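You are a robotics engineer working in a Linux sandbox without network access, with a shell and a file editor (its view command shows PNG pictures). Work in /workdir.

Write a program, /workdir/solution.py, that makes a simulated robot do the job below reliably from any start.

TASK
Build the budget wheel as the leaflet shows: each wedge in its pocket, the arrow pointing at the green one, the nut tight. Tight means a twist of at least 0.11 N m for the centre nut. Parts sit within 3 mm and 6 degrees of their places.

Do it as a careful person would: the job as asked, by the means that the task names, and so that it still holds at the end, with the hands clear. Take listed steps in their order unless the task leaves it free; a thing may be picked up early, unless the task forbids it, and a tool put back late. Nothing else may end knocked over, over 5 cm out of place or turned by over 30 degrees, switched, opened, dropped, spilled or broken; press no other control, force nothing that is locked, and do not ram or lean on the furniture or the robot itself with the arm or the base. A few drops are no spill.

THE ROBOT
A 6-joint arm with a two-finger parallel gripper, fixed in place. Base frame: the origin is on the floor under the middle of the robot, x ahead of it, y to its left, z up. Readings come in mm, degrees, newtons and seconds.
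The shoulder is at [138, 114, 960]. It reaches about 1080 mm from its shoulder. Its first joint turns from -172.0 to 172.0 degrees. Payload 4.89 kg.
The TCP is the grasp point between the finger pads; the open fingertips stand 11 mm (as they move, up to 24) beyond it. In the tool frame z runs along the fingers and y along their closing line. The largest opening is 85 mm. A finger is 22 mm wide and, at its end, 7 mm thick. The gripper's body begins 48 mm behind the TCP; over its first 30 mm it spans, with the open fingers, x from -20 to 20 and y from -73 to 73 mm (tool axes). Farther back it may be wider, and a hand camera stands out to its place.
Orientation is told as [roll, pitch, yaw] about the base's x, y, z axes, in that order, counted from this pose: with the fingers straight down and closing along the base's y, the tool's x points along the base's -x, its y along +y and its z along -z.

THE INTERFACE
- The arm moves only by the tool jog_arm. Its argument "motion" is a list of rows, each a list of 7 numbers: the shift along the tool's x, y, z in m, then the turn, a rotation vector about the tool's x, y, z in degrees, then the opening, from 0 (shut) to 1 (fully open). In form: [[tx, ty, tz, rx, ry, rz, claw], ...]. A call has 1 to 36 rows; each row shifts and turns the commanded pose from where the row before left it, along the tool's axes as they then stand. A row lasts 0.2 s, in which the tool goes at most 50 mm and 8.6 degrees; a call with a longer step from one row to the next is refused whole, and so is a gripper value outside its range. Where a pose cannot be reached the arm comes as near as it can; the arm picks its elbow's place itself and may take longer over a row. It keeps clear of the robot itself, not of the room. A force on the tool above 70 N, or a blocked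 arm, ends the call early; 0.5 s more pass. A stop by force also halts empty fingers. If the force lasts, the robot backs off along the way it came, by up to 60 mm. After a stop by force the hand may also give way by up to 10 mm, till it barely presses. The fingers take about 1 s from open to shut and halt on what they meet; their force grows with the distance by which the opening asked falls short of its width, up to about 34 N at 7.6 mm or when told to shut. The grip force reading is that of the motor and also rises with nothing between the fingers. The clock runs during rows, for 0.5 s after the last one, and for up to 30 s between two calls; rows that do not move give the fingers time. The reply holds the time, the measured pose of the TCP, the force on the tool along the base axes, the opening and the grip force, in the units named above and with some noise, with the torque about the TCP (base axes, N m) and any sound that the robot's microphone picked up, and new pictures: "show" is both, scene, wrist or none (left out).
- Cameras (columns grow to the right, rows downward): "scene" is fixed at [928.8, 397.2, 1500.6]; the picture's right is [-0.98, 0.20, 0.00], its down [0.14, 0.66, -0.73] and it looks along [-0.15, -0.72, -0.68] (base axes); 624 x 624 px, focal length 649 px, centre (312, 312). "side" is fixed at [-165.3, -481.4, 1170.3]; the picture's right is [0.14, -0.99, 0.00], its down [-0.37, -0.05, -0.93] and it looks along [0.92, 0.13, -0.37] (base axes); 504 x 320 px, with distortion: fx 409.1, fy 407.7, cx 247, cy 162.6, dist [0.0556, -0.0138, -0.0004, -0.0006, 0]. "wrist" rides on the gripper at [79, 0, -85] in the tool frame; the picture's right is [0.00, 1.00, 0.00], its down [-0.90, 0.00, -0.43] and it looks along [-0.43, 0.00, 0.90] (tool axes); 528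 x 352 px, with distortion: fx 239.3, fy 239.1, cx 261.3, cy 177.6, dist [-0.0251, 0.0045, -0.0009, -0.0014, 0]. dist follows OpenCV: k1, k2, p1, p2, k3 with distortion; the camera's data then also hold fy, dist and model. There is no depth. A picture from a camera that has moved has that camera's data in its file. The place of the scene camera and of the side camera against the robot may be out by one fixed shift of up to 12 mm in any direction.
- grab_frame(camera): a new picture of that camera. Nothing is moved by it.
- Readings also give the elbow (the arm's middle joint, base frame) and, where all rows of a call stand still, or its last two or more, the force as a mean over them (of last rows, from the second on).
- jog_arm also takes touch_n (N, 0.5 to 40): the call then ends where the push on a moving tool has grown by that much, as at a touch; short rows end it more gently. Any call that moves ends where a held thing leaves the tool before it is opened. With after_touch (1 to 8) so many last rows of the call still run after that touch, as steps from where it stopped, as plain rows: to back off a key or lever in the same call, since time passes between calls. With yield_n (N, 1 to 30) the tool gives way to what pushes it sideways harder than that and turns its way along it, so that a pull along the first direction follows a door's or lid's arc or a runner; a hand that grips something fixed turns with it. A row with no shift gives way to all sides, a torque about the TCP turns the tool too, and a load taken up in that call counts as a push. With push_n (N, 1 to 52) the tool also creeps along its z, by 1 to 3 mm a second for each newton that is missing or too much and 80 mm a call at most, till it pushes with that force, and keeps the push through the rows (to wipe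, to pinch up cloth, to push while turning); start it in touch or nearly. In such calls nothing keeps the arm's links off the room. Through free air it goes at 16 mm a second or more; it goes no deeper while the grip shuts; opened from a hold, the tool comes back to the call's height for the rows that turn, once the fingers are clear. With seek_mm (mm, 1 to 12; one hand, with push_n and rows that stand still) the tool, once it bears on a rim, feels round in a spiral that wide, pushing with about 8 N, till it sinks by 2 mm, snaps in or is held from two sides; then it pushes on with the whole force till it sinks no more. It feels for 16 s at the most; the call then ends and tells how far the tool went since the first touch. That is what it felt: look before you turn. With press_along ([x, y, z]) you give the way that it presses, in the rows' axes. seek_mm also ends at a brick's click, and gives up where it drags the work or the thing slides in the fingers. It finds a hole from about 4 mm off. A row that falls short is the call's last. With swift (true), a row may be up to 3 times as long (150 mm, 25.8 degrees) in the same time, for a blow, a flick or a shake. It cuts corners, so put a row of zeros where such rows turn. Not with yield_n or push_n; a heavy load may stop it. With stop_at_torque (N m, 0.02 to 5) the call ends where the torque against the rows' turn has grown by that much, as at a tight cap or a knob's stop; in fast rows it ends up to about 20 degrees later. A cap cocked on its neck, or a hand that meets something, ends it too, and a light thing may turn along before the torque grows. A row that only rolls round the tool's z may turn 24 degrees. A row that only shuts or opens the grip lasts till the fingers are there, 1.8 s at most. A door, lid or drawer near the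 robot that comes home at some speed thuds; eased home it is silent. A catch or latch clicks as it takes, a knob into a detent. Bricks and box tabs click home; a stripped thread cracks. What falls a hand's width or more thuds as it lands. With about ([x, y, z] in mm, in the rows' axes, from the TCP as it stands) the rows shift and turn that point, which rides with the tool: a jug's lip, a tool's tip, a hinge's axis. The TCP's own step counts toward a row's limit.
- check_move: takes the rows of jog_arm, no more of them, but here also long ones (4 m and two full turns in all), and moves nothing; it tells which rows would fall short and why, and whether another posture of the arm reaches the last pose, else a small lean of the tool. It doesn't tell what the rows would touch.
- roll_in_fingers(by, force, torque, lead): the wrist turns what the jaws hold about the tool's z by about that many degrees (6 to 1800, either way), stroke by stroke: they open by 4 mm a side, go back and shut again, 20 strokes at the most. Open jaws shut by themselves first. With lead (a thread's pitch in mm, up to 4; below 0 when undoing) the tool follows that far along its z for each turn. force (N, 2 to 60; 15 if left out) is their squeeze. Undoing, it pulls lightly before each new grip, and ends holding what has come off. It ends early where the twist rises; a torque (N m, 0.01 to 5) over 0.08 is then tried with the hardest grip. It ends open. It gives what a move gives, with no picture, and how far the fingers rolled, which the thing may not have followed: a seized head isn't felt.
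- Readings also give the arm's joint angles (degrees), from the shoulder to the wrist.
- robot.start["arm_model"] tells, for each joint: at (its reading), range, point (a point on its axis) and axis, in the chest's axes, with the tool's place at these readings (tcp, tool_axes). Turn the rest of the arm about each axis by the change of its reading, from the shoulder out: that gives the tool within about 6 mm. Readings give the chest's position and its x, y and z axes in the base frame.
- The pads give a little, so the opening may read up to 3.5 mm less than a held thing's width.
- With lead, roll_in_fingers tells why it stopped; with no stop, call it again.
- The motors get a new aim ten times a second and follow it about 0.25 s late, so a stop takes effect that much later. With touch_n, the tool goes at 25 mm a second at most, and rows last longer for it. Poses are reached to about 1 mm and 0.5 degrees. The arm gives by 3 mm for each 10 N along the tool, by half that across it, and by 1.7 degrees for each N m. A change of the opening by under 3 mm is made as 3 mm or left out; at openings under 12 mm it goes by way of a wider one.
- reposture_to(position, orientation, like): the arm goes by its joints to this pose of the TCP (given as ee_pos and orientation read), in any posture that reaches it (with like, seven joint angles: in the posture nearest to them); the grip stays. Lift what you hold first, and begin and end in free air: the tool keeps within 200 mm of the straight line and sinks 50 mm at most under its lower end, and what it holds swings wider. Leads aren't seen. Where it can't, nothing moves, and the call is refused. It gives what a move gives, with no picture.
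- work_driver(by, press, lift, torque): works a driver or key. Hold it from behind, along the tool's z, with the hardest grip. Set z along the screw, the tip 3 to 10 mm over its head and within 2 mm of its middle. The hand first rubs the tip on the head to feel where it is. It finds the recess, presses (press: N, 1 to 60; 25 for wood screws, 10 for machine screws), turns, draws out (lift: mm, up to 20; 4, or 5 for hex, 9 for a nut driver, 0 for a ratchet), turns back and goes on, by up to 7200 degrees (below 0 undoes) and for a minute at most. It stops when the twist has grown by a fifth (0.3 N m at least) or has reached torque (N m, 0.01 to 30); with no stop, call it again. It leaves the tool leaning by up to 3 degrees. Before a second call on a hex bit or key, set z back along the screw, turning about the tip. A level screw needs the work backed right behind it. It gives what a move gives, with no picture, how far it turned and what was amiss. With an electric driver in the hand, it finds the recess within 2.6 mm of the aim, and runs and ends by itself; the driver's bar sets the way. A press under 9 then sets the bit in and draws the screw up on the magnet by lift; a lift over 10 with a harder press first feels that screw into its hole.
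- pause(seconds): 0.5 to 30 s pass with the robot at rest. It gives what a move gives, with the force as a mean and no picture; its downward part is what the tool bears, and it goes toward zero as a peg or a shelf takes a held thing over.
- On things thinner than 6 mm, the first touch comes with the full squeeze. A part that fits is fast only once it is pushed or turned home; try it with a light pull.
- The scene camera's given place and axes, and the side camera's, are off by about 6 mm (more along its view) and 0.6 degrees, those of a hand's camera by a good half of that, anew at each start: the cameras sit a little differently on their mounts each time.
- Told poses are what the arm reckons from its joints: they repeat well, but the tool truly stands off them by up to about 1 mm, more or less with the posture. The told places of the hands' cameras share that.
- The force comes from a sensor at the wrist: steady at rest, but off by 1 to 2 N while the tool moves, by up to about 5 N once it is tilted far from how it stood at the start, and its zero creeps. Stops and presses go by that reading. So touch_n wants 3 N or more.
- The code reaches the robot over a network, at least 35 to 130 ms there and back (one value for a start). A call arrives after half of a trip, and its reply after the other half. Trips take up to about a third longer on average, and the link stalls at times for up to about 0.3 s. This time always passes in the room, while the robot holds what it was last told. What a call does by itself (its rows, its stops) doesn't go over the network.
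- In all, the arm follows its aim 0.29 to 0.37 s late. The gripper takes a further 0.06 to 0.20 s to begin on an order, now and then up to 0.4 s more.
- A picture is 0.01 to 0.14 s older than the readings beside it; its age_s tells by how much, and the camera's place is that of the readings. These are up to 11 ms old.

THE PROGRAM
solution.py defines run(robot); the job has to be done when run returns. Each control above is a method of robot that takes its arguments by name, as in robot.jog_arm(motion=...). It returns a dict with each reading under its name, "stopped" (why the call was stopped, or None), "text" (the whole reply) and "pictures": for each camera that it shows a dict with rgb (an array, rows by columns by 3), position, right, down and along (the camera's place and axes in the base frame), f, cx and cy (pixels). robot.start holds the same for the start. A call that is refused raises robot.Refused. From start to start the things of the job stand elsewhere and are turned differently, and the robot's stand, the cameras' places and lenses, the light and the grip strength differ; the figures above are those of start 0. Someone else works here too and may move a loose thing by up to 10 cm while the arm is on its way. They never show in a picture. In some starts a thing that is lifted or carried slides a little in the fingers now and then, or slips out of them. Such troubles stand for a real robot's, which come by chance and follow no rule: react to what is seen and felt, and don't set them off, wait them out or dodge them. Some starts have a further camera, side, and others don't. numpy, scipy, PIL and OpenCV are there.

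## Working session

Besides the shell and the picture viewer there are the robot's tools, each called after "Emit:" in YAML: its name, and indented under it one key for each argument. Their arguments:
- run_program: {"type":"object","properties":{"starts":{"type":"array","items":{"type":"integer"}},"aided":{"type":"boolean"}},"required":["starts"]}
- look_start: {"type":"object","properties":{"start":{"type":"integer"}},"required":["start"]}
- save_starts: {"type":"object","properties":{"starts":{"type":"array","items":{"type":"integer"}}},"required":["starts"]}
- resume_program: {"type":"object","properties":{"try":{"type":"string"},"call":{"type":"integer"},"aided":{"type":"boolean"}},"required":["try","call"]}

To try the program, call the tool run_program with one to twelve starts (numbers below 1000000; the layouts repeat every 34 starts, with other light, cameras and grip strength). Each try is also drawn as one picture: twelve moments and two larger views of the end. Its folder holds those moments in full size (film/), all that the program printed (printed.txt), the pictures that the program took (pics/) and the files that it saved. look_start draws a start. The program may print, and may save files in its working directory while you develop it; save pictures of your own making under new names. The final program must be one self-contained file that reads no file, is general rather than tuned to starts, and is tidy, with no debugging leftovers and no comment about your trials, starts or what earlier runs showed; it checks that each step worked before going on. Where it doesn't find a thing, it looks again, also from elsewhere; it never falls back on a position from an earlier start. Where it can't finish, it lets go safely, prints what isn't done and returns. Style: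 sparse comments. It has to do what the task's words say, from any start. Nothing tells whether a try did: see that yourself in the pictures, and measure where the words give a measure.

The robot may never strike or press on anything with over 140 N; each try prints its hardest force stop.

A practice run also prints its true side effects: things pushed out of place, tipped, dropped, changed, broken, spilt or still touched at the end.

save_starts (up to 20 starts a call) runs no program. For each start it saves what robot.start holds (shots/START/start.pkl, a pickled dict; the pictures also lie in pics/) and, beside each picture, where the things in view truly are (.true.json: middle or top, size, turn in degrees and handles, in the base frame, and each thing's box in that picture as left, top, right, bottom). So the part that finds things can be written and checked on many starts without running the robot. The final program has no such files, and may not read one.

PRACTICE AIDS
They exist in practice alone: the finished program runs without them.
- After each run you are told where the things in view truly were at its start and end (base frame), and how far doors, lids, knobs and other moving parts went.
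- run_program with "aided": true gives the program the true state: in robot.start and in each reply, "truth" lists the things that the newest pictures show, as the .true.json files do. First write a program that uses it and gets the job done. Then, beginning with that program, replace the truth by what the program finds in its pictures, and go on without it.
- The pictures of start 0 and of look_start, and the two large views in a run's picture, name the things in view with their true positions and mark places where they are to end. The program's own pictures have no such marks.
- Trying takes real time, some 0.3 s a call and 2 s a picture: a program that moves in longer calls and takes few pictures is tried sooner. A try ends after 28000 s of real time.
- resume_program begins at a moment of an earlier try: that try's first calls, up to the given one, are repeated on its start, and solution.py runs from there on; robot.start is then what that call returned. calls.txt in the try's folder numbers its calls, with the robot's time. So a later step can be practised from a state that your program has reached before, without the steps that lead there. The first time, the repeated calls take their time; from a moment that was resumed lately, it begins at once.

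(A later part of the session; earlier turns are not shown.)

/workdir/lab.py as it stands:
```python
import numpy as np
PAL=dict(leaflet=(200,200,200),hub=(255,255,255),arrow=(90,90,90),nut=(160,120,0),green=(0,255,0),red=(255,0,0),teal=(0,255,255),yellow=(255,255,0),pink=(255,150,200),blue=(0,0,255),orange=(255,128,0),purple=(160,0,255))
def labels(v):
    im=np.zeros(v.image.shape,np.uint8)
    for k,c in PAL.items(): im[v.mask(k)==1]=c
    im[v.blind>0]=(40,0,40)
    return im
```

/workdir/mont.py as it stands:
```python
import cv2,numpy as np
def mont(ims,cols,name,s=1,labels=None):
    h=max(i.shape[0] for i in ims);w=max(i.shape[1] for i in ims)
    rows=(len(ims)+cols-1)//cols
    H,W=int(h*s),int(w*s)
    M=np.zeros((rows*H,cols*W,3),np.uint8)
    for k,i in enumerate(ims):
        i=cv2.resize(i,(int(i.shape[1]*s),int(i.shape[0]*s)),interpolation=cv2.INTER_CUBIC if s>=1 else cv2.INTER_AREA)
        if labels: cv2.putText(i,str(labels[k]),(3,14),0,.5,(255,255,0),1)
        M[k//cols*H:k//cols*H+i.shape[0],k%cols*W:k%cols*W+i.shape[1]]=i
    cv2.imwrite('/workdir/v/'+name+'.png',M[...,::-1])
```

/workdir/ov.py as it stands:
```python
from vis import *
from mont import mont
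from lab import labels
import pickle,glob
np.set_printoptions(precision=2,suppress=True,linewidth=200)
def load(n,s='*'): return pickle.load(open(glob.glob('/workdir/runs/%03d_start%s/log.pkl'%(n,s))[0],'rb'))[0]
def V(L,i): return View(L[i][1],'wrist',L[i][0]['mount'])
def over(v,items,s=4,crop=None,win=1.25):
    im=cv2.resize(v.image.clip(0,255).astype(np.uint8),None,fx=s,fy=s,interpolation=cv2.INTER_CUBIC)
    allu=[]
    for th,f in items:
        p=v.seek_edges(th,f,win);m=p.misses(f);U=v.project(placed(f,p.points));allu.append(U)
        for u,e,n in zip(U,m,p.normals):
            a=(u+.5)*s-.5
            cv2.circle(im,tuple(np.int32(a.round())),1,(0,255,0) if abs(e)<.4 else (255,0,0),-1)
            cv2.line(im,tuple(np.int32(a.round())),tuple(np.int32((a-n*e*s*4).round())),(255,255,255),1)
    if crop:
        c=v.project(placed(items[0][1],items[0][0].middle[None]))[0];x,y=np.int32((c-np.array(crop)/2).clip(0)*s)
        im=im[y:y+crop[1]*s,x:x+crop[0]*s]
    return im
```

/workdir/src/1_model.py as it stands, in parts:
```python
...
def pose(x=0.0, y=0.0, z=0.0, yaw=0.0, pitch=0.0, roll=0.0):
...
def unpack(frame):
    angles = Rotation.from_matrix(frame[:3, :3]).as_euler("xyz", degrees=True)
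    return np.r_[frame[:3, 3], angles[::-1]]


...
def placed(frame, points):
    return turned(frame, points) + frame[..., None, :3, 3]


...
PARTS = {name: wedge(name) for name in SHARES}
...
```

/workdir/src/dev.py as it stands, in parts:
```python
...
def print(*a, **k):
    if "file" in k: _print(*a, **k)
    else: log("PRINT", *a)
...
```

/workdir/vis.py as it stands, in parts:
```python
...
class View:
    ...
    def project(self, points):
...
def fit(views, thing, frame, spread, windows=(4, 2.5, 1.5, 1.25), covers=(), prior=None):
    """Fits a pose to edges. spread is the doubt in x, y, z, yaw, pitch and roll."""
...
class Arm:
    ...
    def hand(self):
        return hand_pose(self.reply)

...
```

View /workdir/v/a.png

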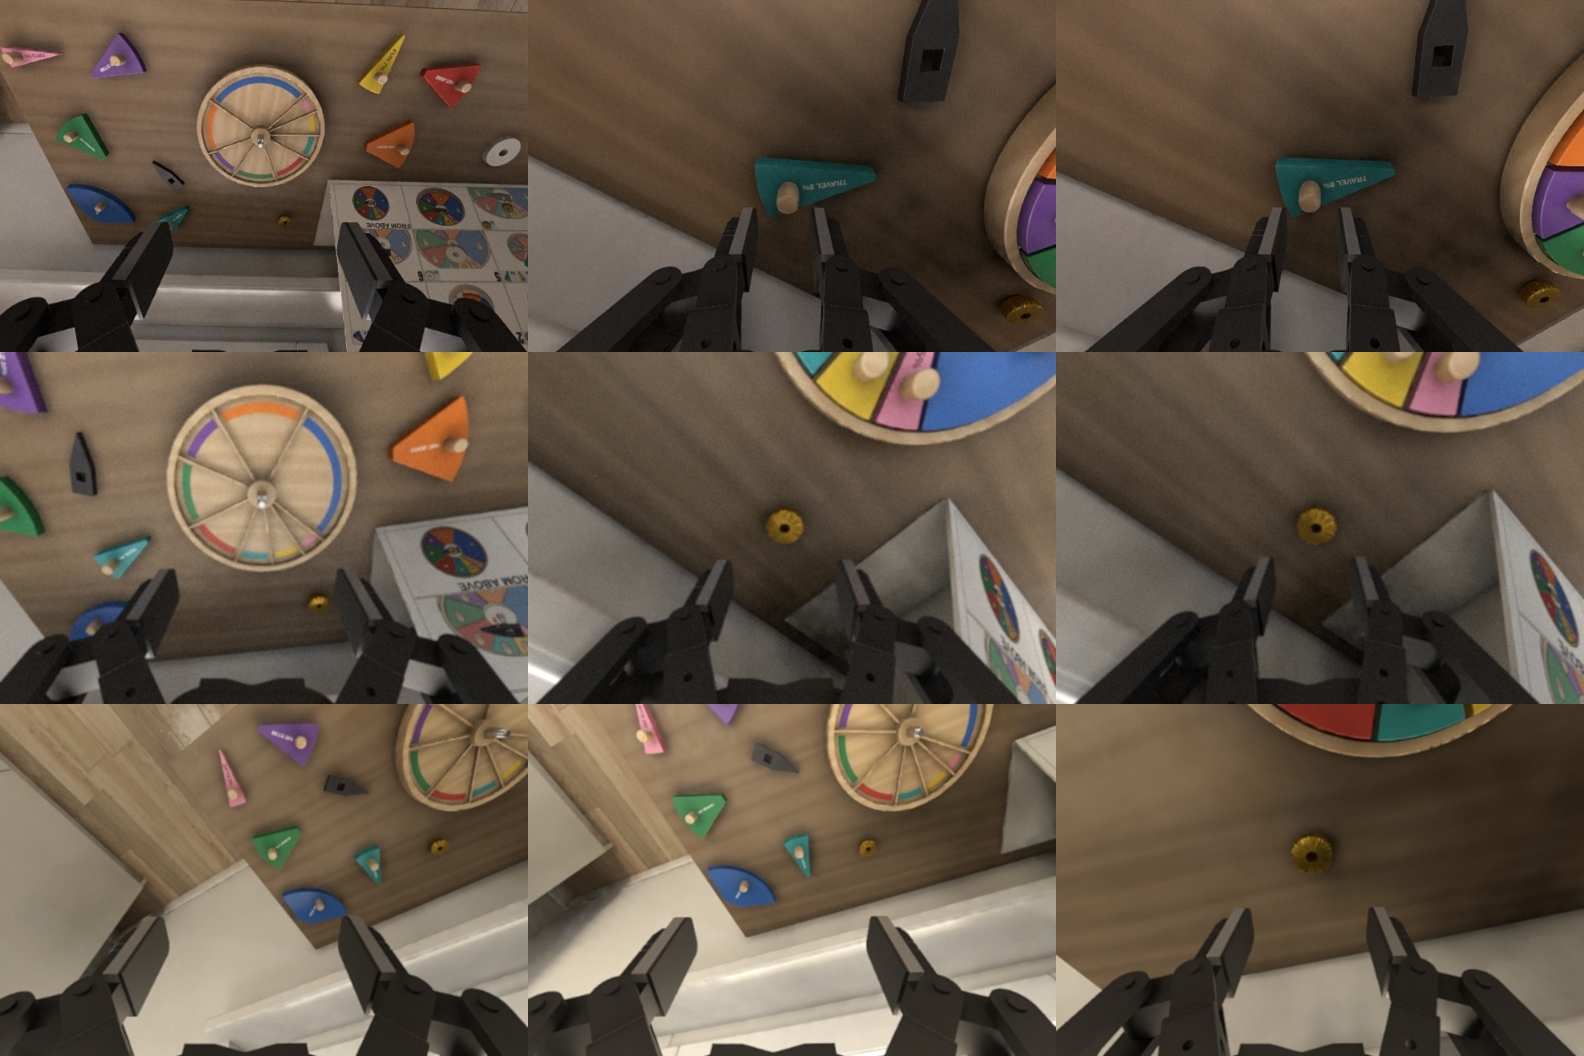

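```bash
cd /workdir && python3 -c "
from ov import *
import json
u=np.array([1,-1])/2**.5; w=np.array([1,1])/2**.5
for s in range(34):
  T={}
  for c in ('scene','side','wrist'):
    for t in json.load(open(f'shots/{s}/pics/000_{c}.true.json'))['things']: T[t['name']]=t
  lf=T['wheel leaflet']; c=np.array(lf['centre'][:2]); x0=c@u-lf['size'][1]/2; y0=c@w-lf['size'][0]/2
  o=[(k.split()[0][:6],int(np.array(t['centre'][:2])@u-x0),int(np.array(t['centre'][:2])@w-y0)) for k,t in T.items() if k!='wheel leaflet']
  print(s,lf['size'],lf['yaw'],int(x0),int(y0),*['%s(%d,%d)'%a for a in o if a[1]>40])
ims=[]
for s,ids in ((2,(8,9,10,11)),(6,(8,9))):
  L=load(13,s)
  for i in ids:
    v=V(L,i); lf=L[-1][0]['places']['leaflet']
    im=cv2.resize(v.image.astype(np.uint8),None,fx=1.5,fy=1.5)
    for (x,z),col in (((162,140),(255,0,0)),((210,0),(0,255,0)),((162,110),(0,0,255))):
      P=v.project(placed(lf,np.linspace((x,-700,z),(x,0,z),40)))
      for p in P: cv2.circle(im,tuple(np.int32(p*1.5)),1,col,-1)
    ims.append(im)
mont(ims,2,'a',1)
"
```

```text
Traceback (most recent call last):
  File "<string>", line 9, in <module>
    lf=T['wheel leaflet']; c=np.array(lf['centre'][:2]); x0=c@u-lf['size'][1]/2; y0=c@w-lf['size'][0]/2
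       ~^^^^^^^^^^^^^^^^^
KeyError: 'wheel leaflet'
```

View /workdir/v/a.png

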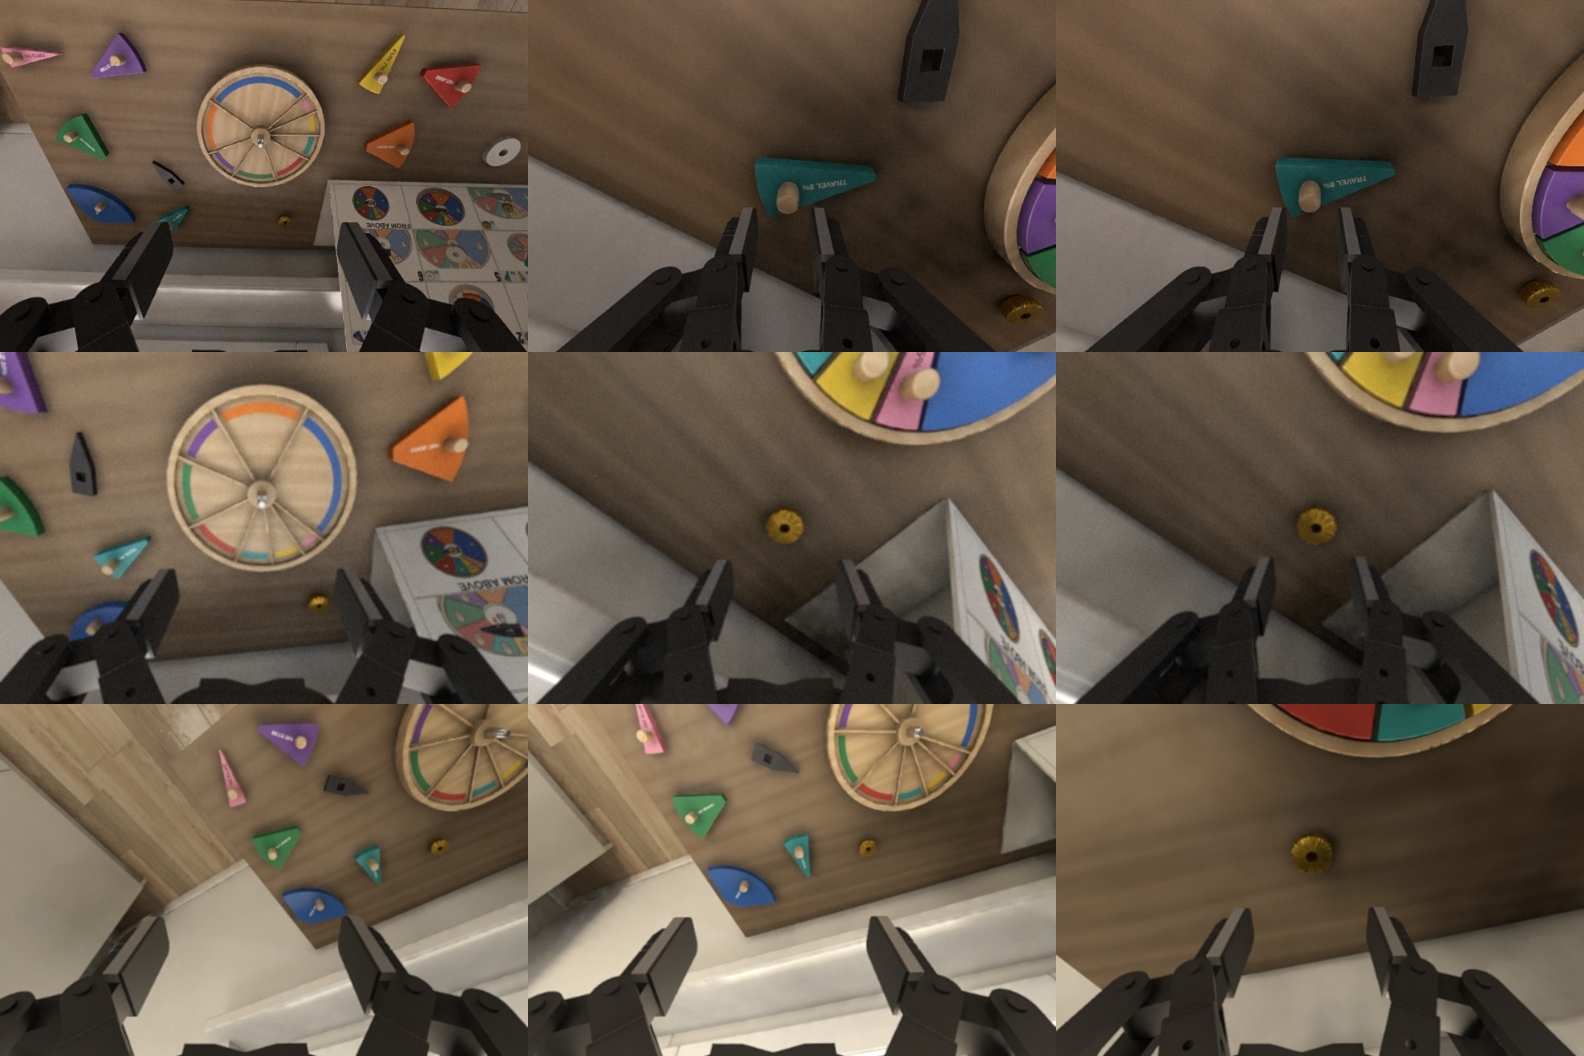

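```bash
cd /workdir && python3 -c "
from ov import *
import json,collections
C=collections.Counter()
for s in range(34):
  for c in ('scene','side','wrist'):
    j=json.load(open(f'shots/{s}/pics/000_{c}.true.json'))
    for t in j['things']: C[t['name']]+=1
print(C, j.keys())
for s in (2,4,6,8,13,21):
  L=load(13,s); lf=L[-1][0]['places']['leaflet']; T={}
  for st,r in L[::-1]:
    for t in r['truth']: T[t['name']]=t
  print(s,unpack(lf)[:4],*['%s(%d,%d)'%(k[:8],*placed(inv(lf),np.array([t['centre']]))[0][:2]) for k,t in T.items()], T['wheel leaflet']['size'])
ims=[]
for s,ids in ((2,(9,10)),(6,(8,9))):
  L=load(13,s)
  for i in ids:
    v=V(L,i); lf=L[-1][0]['places']['leaflet']
    im=cv2.resize(v.image.astype(np.uint8),None,fx=1.5,fy=1.5)
    for (x,z),col in (((162,140),(255,0,0)),((210,0),(0,255,0)),((162,110),(0,0,255))):
      P=v.project(placed(lf,np.linspace((x,-700,z),(x,0,z),40)))
      for p in P: cv2.circle(im,tuple(np.int32(p*1.5)),1,col,-1)
    ims.append(im)
mont(ims,2,'b',1)
"
```

```text
Counter({'round budget board': 102, 'blue wedge': 102, 'orange wedge': 102, 'purple wedge': 102, 'green wedge': 102, 'red wedge': 102, 'teal wedge': 102, 'yellow wedge': 102, 'pink wedge': 102, 'hub disc': 102, 'pointer arrow': 102, 'centre nut': 102}) dict_keys(['time_s', 'things'])
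2 [ 784.23 -326.07  739.08  -45.  ] round bu(-102,-134) blue wed(78,-469) orange w(-82,92) purple w(-202,-355) green we(-75,-443) red wedg(-194,146) teal wed(102,-313) yellow w(-214,44) pink wed(-211,-470) hub disc(-75,310) pointer (-5,-314) centre n(103,-76) third wi(243,-17) wheel le(93,211) [420.0, 193.0, 265.0]
4 [ 845.69 -327.8   740.05  -45.01] round bu(-121,-138) blue wed(62,-412) orange w(-71,81) purple w(-218,-324) green we(-64,-469) red wedg(-101,216) teal wed(-33,-322) yellow w(-205,55) pink wed(-206,-422) hub disc(-64,359) pointer (-127,-341) centre n(26,-216) wheel le(92,212) third wi(248,-9) box leaf(97,659) [420.0, 193.0, 265.0]
6 [ 772.23 -464.34  740.3   -45.01] round bu(-68,-149) blue wed(87,-477) orange w(-90,43) purple w(-206,-374) green we(-73,-463) red wedg(-115,265) teal wed(64,-343) yellow w(-232,1) pink wed(-206,-471) hub disc(-211,147) pointer (-93,-326) centre n(87,-230) third wi(254,-11) wheel le(94,210) box leaf(104,657) [420.0, 193.0, 265.0]
8 [ 676.75 -360.85  739.59  -45.  ] round bu(-75,-134) blue wed(109,-410) orange w(-95,53) purple w(-236,-359) green we(-95,-463) red wedg(-158,301) teal wed(-15,-327) yellow w(-201,49) pink wed(-237,-479) hub disc(-129,191) pointer (-135,-335) centre n(107,-77) third wi(244,-16) wheel le(95,212) box leaf(94,652) [420.0, 193.0, 265.0]
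13 [ 820.25 -432.71  741.2   -45.01] round bu(-133,-138) blue wed(94,-463) orange w(-82,90) purple w(-256,-380) green we(-78,-457) red wedg(-229,203) teal wed(2,-334) yellow w(-231,73) pink wed(-182,-496) hub disc(-104,207) pointer (-115,-349) centre n(121,-314) wheel le(92,211) third wi(242,-18) [420.0, 193.0, 265.0]
21 [ 872.01 -276.27  739.83  -47.89] round bu(-78,-136) blue wed(140,-446) orange w(-80,57) purple w(-204,-318) green we(-23,-456) red wedg(-152,319) teal wed(45,-317) yellow w(-197,121) pink wed(-169,-462) hub disc(-90,161) pointer (-81,-344) centre n(144,-260) wheel le(92,211) third wi(266,-1) [420.0, 193.0, 265.0]
```

View /workdir/v/b.png

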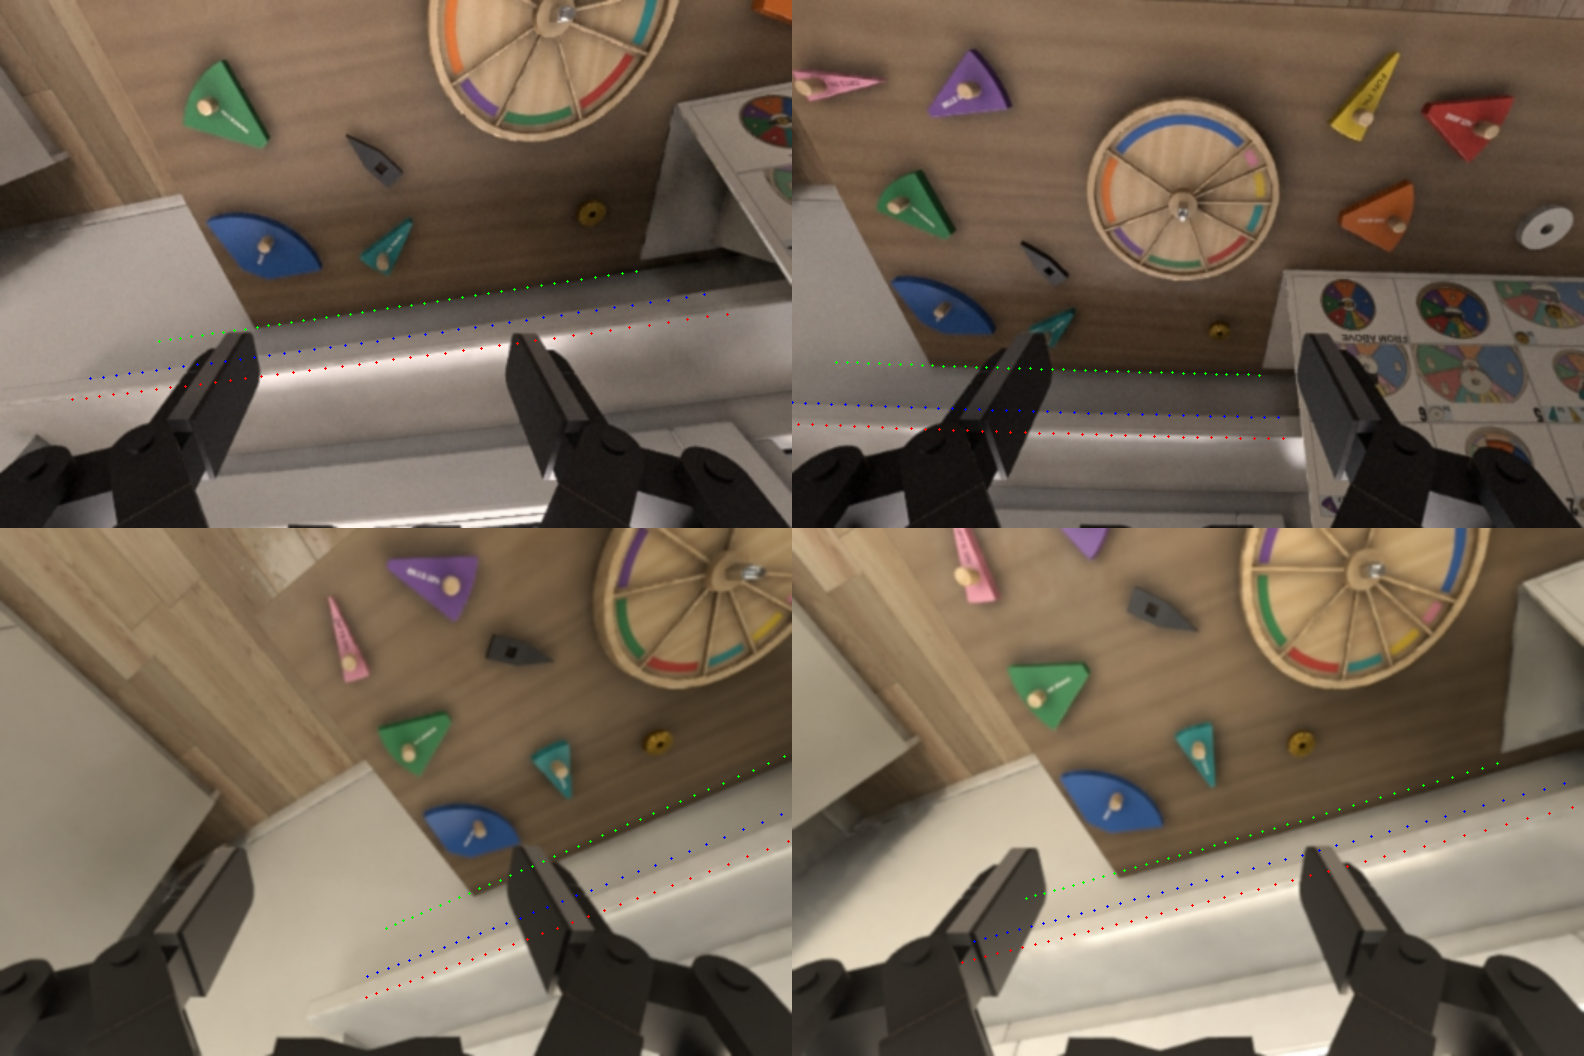

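```bash
cd /workdir && cat >> ov.py <<'EOF'
_N = {"hub": "hub disc", "arrow": "pointer arrow", "nut": "centre nut", "board": "round budget board", "leaflet": "wheel leaflet"}
def true(r,name):
    for t in r['truth']:
        if t['name']==_N.get(name,name+' wedge'):
            off = {"hub": pose(0, 0, -5), "arrow": pose(-14, 0, -5), "nut": pose(0, 0, -8), "board": pose(0, 0, -32), "leaflet": pose(yaw=90) @ pose(-96.5, -210, -133)}.get(name, pose(19, 0, -17))
            return pose(*t['centre'],t['yaw'])@off
EOF
python3 -c "
from ov import *
ims=[]
for s,i,n in ((21,32,'green'),(21,33,'green'),(4,95,'arrow'),(8,113,'nut'),(6,91,'nut'),(8,70,'pink')):
  L=load(13,s); v=V(L,i)
  if s==21: print(unpack(true(L[11][1],'leaflet')), unpack(L[i][0]['mount']))
  f=true(L[i][1],n) if n!='pink' else v.hand@L[i+1][0]['held']
  f2,q=fit([v],PARTS[n],f,(5,5,.4,10,.05,.05)); print(s,n,unpack(inv(f)@f2),q, L[i][1]['pictures']['wrist']['age_s'])
  ims.append(over(v,[(PARTS[n],f2)],4,(130,130)))
mont(ims,3,'a',1)
"; grep -n "pink" -A22 runs/013_start8/out.txt | sed -n 1,45p | tr -s ' ' | cut -c1-150
```

```text
[ 871.6  -275.64  740.    -47.      0.      0.  ] [-0.21 -2.4  -0.46 -0.11 -0.05  0.04]
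21 green [-0.34 -3.11 -0.36  0.16 -0.   -0.  ] 0.4793388429752066 0.025
[ 871.6  -275.64  740.    -47.      0.      0.  ] [-0.21 -2.4  -0.46 -0.11 -0.05  0.04]
21 green [-0.34 -0.88 -0.96  1.43 -0.01 -0.  ] 0.5877192982456141 0.034
4 arrow [ 0.8  -1.05 -0.32 -0.81 -0.   -0.  ] 0.631578947368421 0.074
8 nut [-1.03 -0.25  0.01 -2.37 -0.   -0.  ] 0.609375 0.036
6 nut [ 0.24 -0.28  0.02 -2.56 -0.   -0.  ] 0.53125 0.032
8 pink [ 0.34 -0.06 -0.03 -0.02 -0.    0.01] 0.85 0.025
81:[192 p63] measure_part pink True 0.97 [ 153.69 -541.8 739.87 -147.49 0. -0.01] vs true [ 0. -0.7 -0.1 -0.5] tilt 0
82:[194 p64] measure_part pink True 0.92 [ 153.71 -542.1 739.64 -147.44 0. -0. ] vs true [ 0.2 -0.4 -0.4 -0.4] tilt 0
83:[197 p64] pick pink [ -0.01 0. -41.16 -70.14 0.19 0.07] 14.0 23.7 t 346.4
84-[199 p65] measure_held True 0.72 [ -0.24 1.05 -41.08 -70.1 0.15 0.18] vs true [-2. 0.3 -0.5 0.4] tilt 0
85-[199 p65] measure_board True 0.86 [ 527.9 -403.25 740.29 -142.7 ]
86-[202 p66] measure_held True 0.85 [ -0.45 0.83 -40.99 -70.27 0.17 0.4 ] vs true [-1.7 -0.3 0.2 -0.2] tilt 0
87-[202 p66] measure_board True 0.77 [ 527.72 -403.16 739.66 -142.74]
88-[207 p66] settle 5 [-0.28 0.23 -0.08 -0.12 0.21 -0.16]
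89-[207 p66] rise 16.92 [-0.25 -0.36 16.92 -0.12 -0.08 -0.25] [0.0, -0.8, 0.3]
90-[208 p66] rise 3.53 [-0.28 -0.01 3.53 -0.02 0.01 -0.22] [-1.5, 0.2, 0.5]
91-[211 p67] measure_held True 0.82 [ -0.71 1.42 -41. -70.51 0.16 0.57] vs true [-2.3 -0.8 -0.5 -0.6] tilt 1
92-[211 p67] measure_board True 0.79 [ 527.9 -403.32 739.57 -142.7 ]
93-[216 p67] settle 5 [ 0.25 -0.08 -0.18 -0.32 -0.23 0.07]
94-[216 p67] rise 16.81 [ 0.17 0.39 16.81 -0.32 -0.01 0.24] [-0.6, -0.6, 0.2]
95-[217 p67] rise 7.71 [ 0.34 0.02 7.71 -0.22 -0.01 0.24] [-0.7, -1.0, 0.8]
96-[220 p68] measure_held True 0.81 [ -0.5 1.08 -41. -70.02 0.09 0.8 ] vs true [-1.5 -1.2 -0.5 -0.5] tilt 1
97-[220 p68] measure_board True 0.79 [ 528.05 -403.42 739.43 -142.77]
98-[223 p68] rise 16.85 [-0.18 -0.3 16.85 0.15 0.32 -0.01] [-0.3, -0.4, 0.5]
99-[224 p68] rise 7.85 [ 0.17 -0.52 7.85 0.15 0.32 -0.01] [-0.3, -0.3, 0.5]
100-[227 p69] measure_held True 0.83 [ -0.06 1.24 -40.9 -70.03 0.08 1. ] vs true [-1.6 -0.6 -0.2 0.3] tilt 1
101-[227 p69] measure_board True 0.8 [ 527.96 -402.94 739.89 -142.73]
102-[230 p69] rise 17.06 [-0.27 0.03 17.06 0.1 0.29 -0.3 ] [-0.3, -0.9, 0.6]
103-[231 p69] rise 6.96 [-0.48 -0.17 6.96 -0. 0.32 -0.39] [-0.4, 0.1, 0.5]
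104-[234 p70] measure_held True 0.8 [ 0.07 1.32 -40.86 -69.33 0.05 1.14] vs true [-1.8 -0.1 -0.6 0.4] tilt 1
105-[234 p70] measure_board True 0.75 [ 528.08 -403.2 739.7 -142.77]
--
108:[239 p70] TROUBLE ['fit_part:pink', 'insert:pink'] it would not go in
109:[253 p75] measure_part pink True 0.89 [ 604.05 -543.62 739.86 -12.41 -0. 0. ] vs true [-1.4 -1. -0.1 -0.4] tilt 0
110:[255 p76] measure_part pink True 0.91 [ 603.98 -543.82 739.79 -12.53 -0. -0. ] vs true [-1.4 -1.2 -0.2 -0.5] tilt 0
111:[258 p76] pick pink [ 0.03 0. -41.31 79.77 0.25 0.26] 13.7 23.7 t 440.1
112-[260 p77] measure_held True 0.9 [ 0.27 0.36 -41.32 79.82 0.32 0.38] vs true [-0.9 -0.6 -0.1 -0.2] tilt 0
113-[260 p77] measure_board True 0.77 [ 527.99 -403.03 739.83 -142.64]
114-[262 p78] measure_held True 0.78 [ 0.24 0.32 -41.31 79.52 0.47 0.49] vs true [-1. -0.8 0.1 -0.5] tilt 0
115-[262 p78] measure_board True 0.76 [ 527.69 -402.99 740.05 -142.66]
116-[267 p78] settle 5 [ 0.1 -0.34 -0.38 0.28 -0.02 -0.09]
117-[267 p78] rise 16.62 [-0.38 -0.19 16.62 0.28 0.09 -0.04] [-0.4, -0.9, 0.7]
118-[268 p78] rise -0.28 [-0.48 -0.21 -0.28 0.28 0.09 -0.04] [-0.7, -0.5, 1.1]
119-[274 p80] measure_board True 0.79 [ 527.84 -403.05 739.8 -142.84]
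120:[274 p80] PRINT pink seat [-1.18 0.32 0.31 0.83 0.11 -0.18] 0.96
121-[276 p81] measure_part hub True 0.91 [ 720.66 -135.23 740.04 2.24 -0.01 -0. ] vs true [ -1.2 0.4 0. -90.8] tilt 0
122-[278 p82] measure_part hub True 0.98 [ 720.83 -135.02 740.02 -2.79 -0.01 -0.01] vs true [ -1. 0.2 0. -95.8] tilt 0
123-[282 p82] pick hub [ 0.03 0. -22.18 29.81 0.13 -0.04] 55.6 23.4 t 477.4
124-[284 p83] measure_held True 0.95 [ -0.12 -0.06 -22.29 31.59 0.29 -0. ] vs true [ -0.5 0.7 -0.3 -93.5] tilt 0
125-[284 p83] measure_board True 0.87 [ 527.85 -403.23 739.53 -142.74]
126-[287 p84] measure_held True 0.98 [ -0.16 -0.35 -22.21 31.53 0.27 -0.06] vs true [ -0.5 0.6 0.2 -93.8] tilt 0
```

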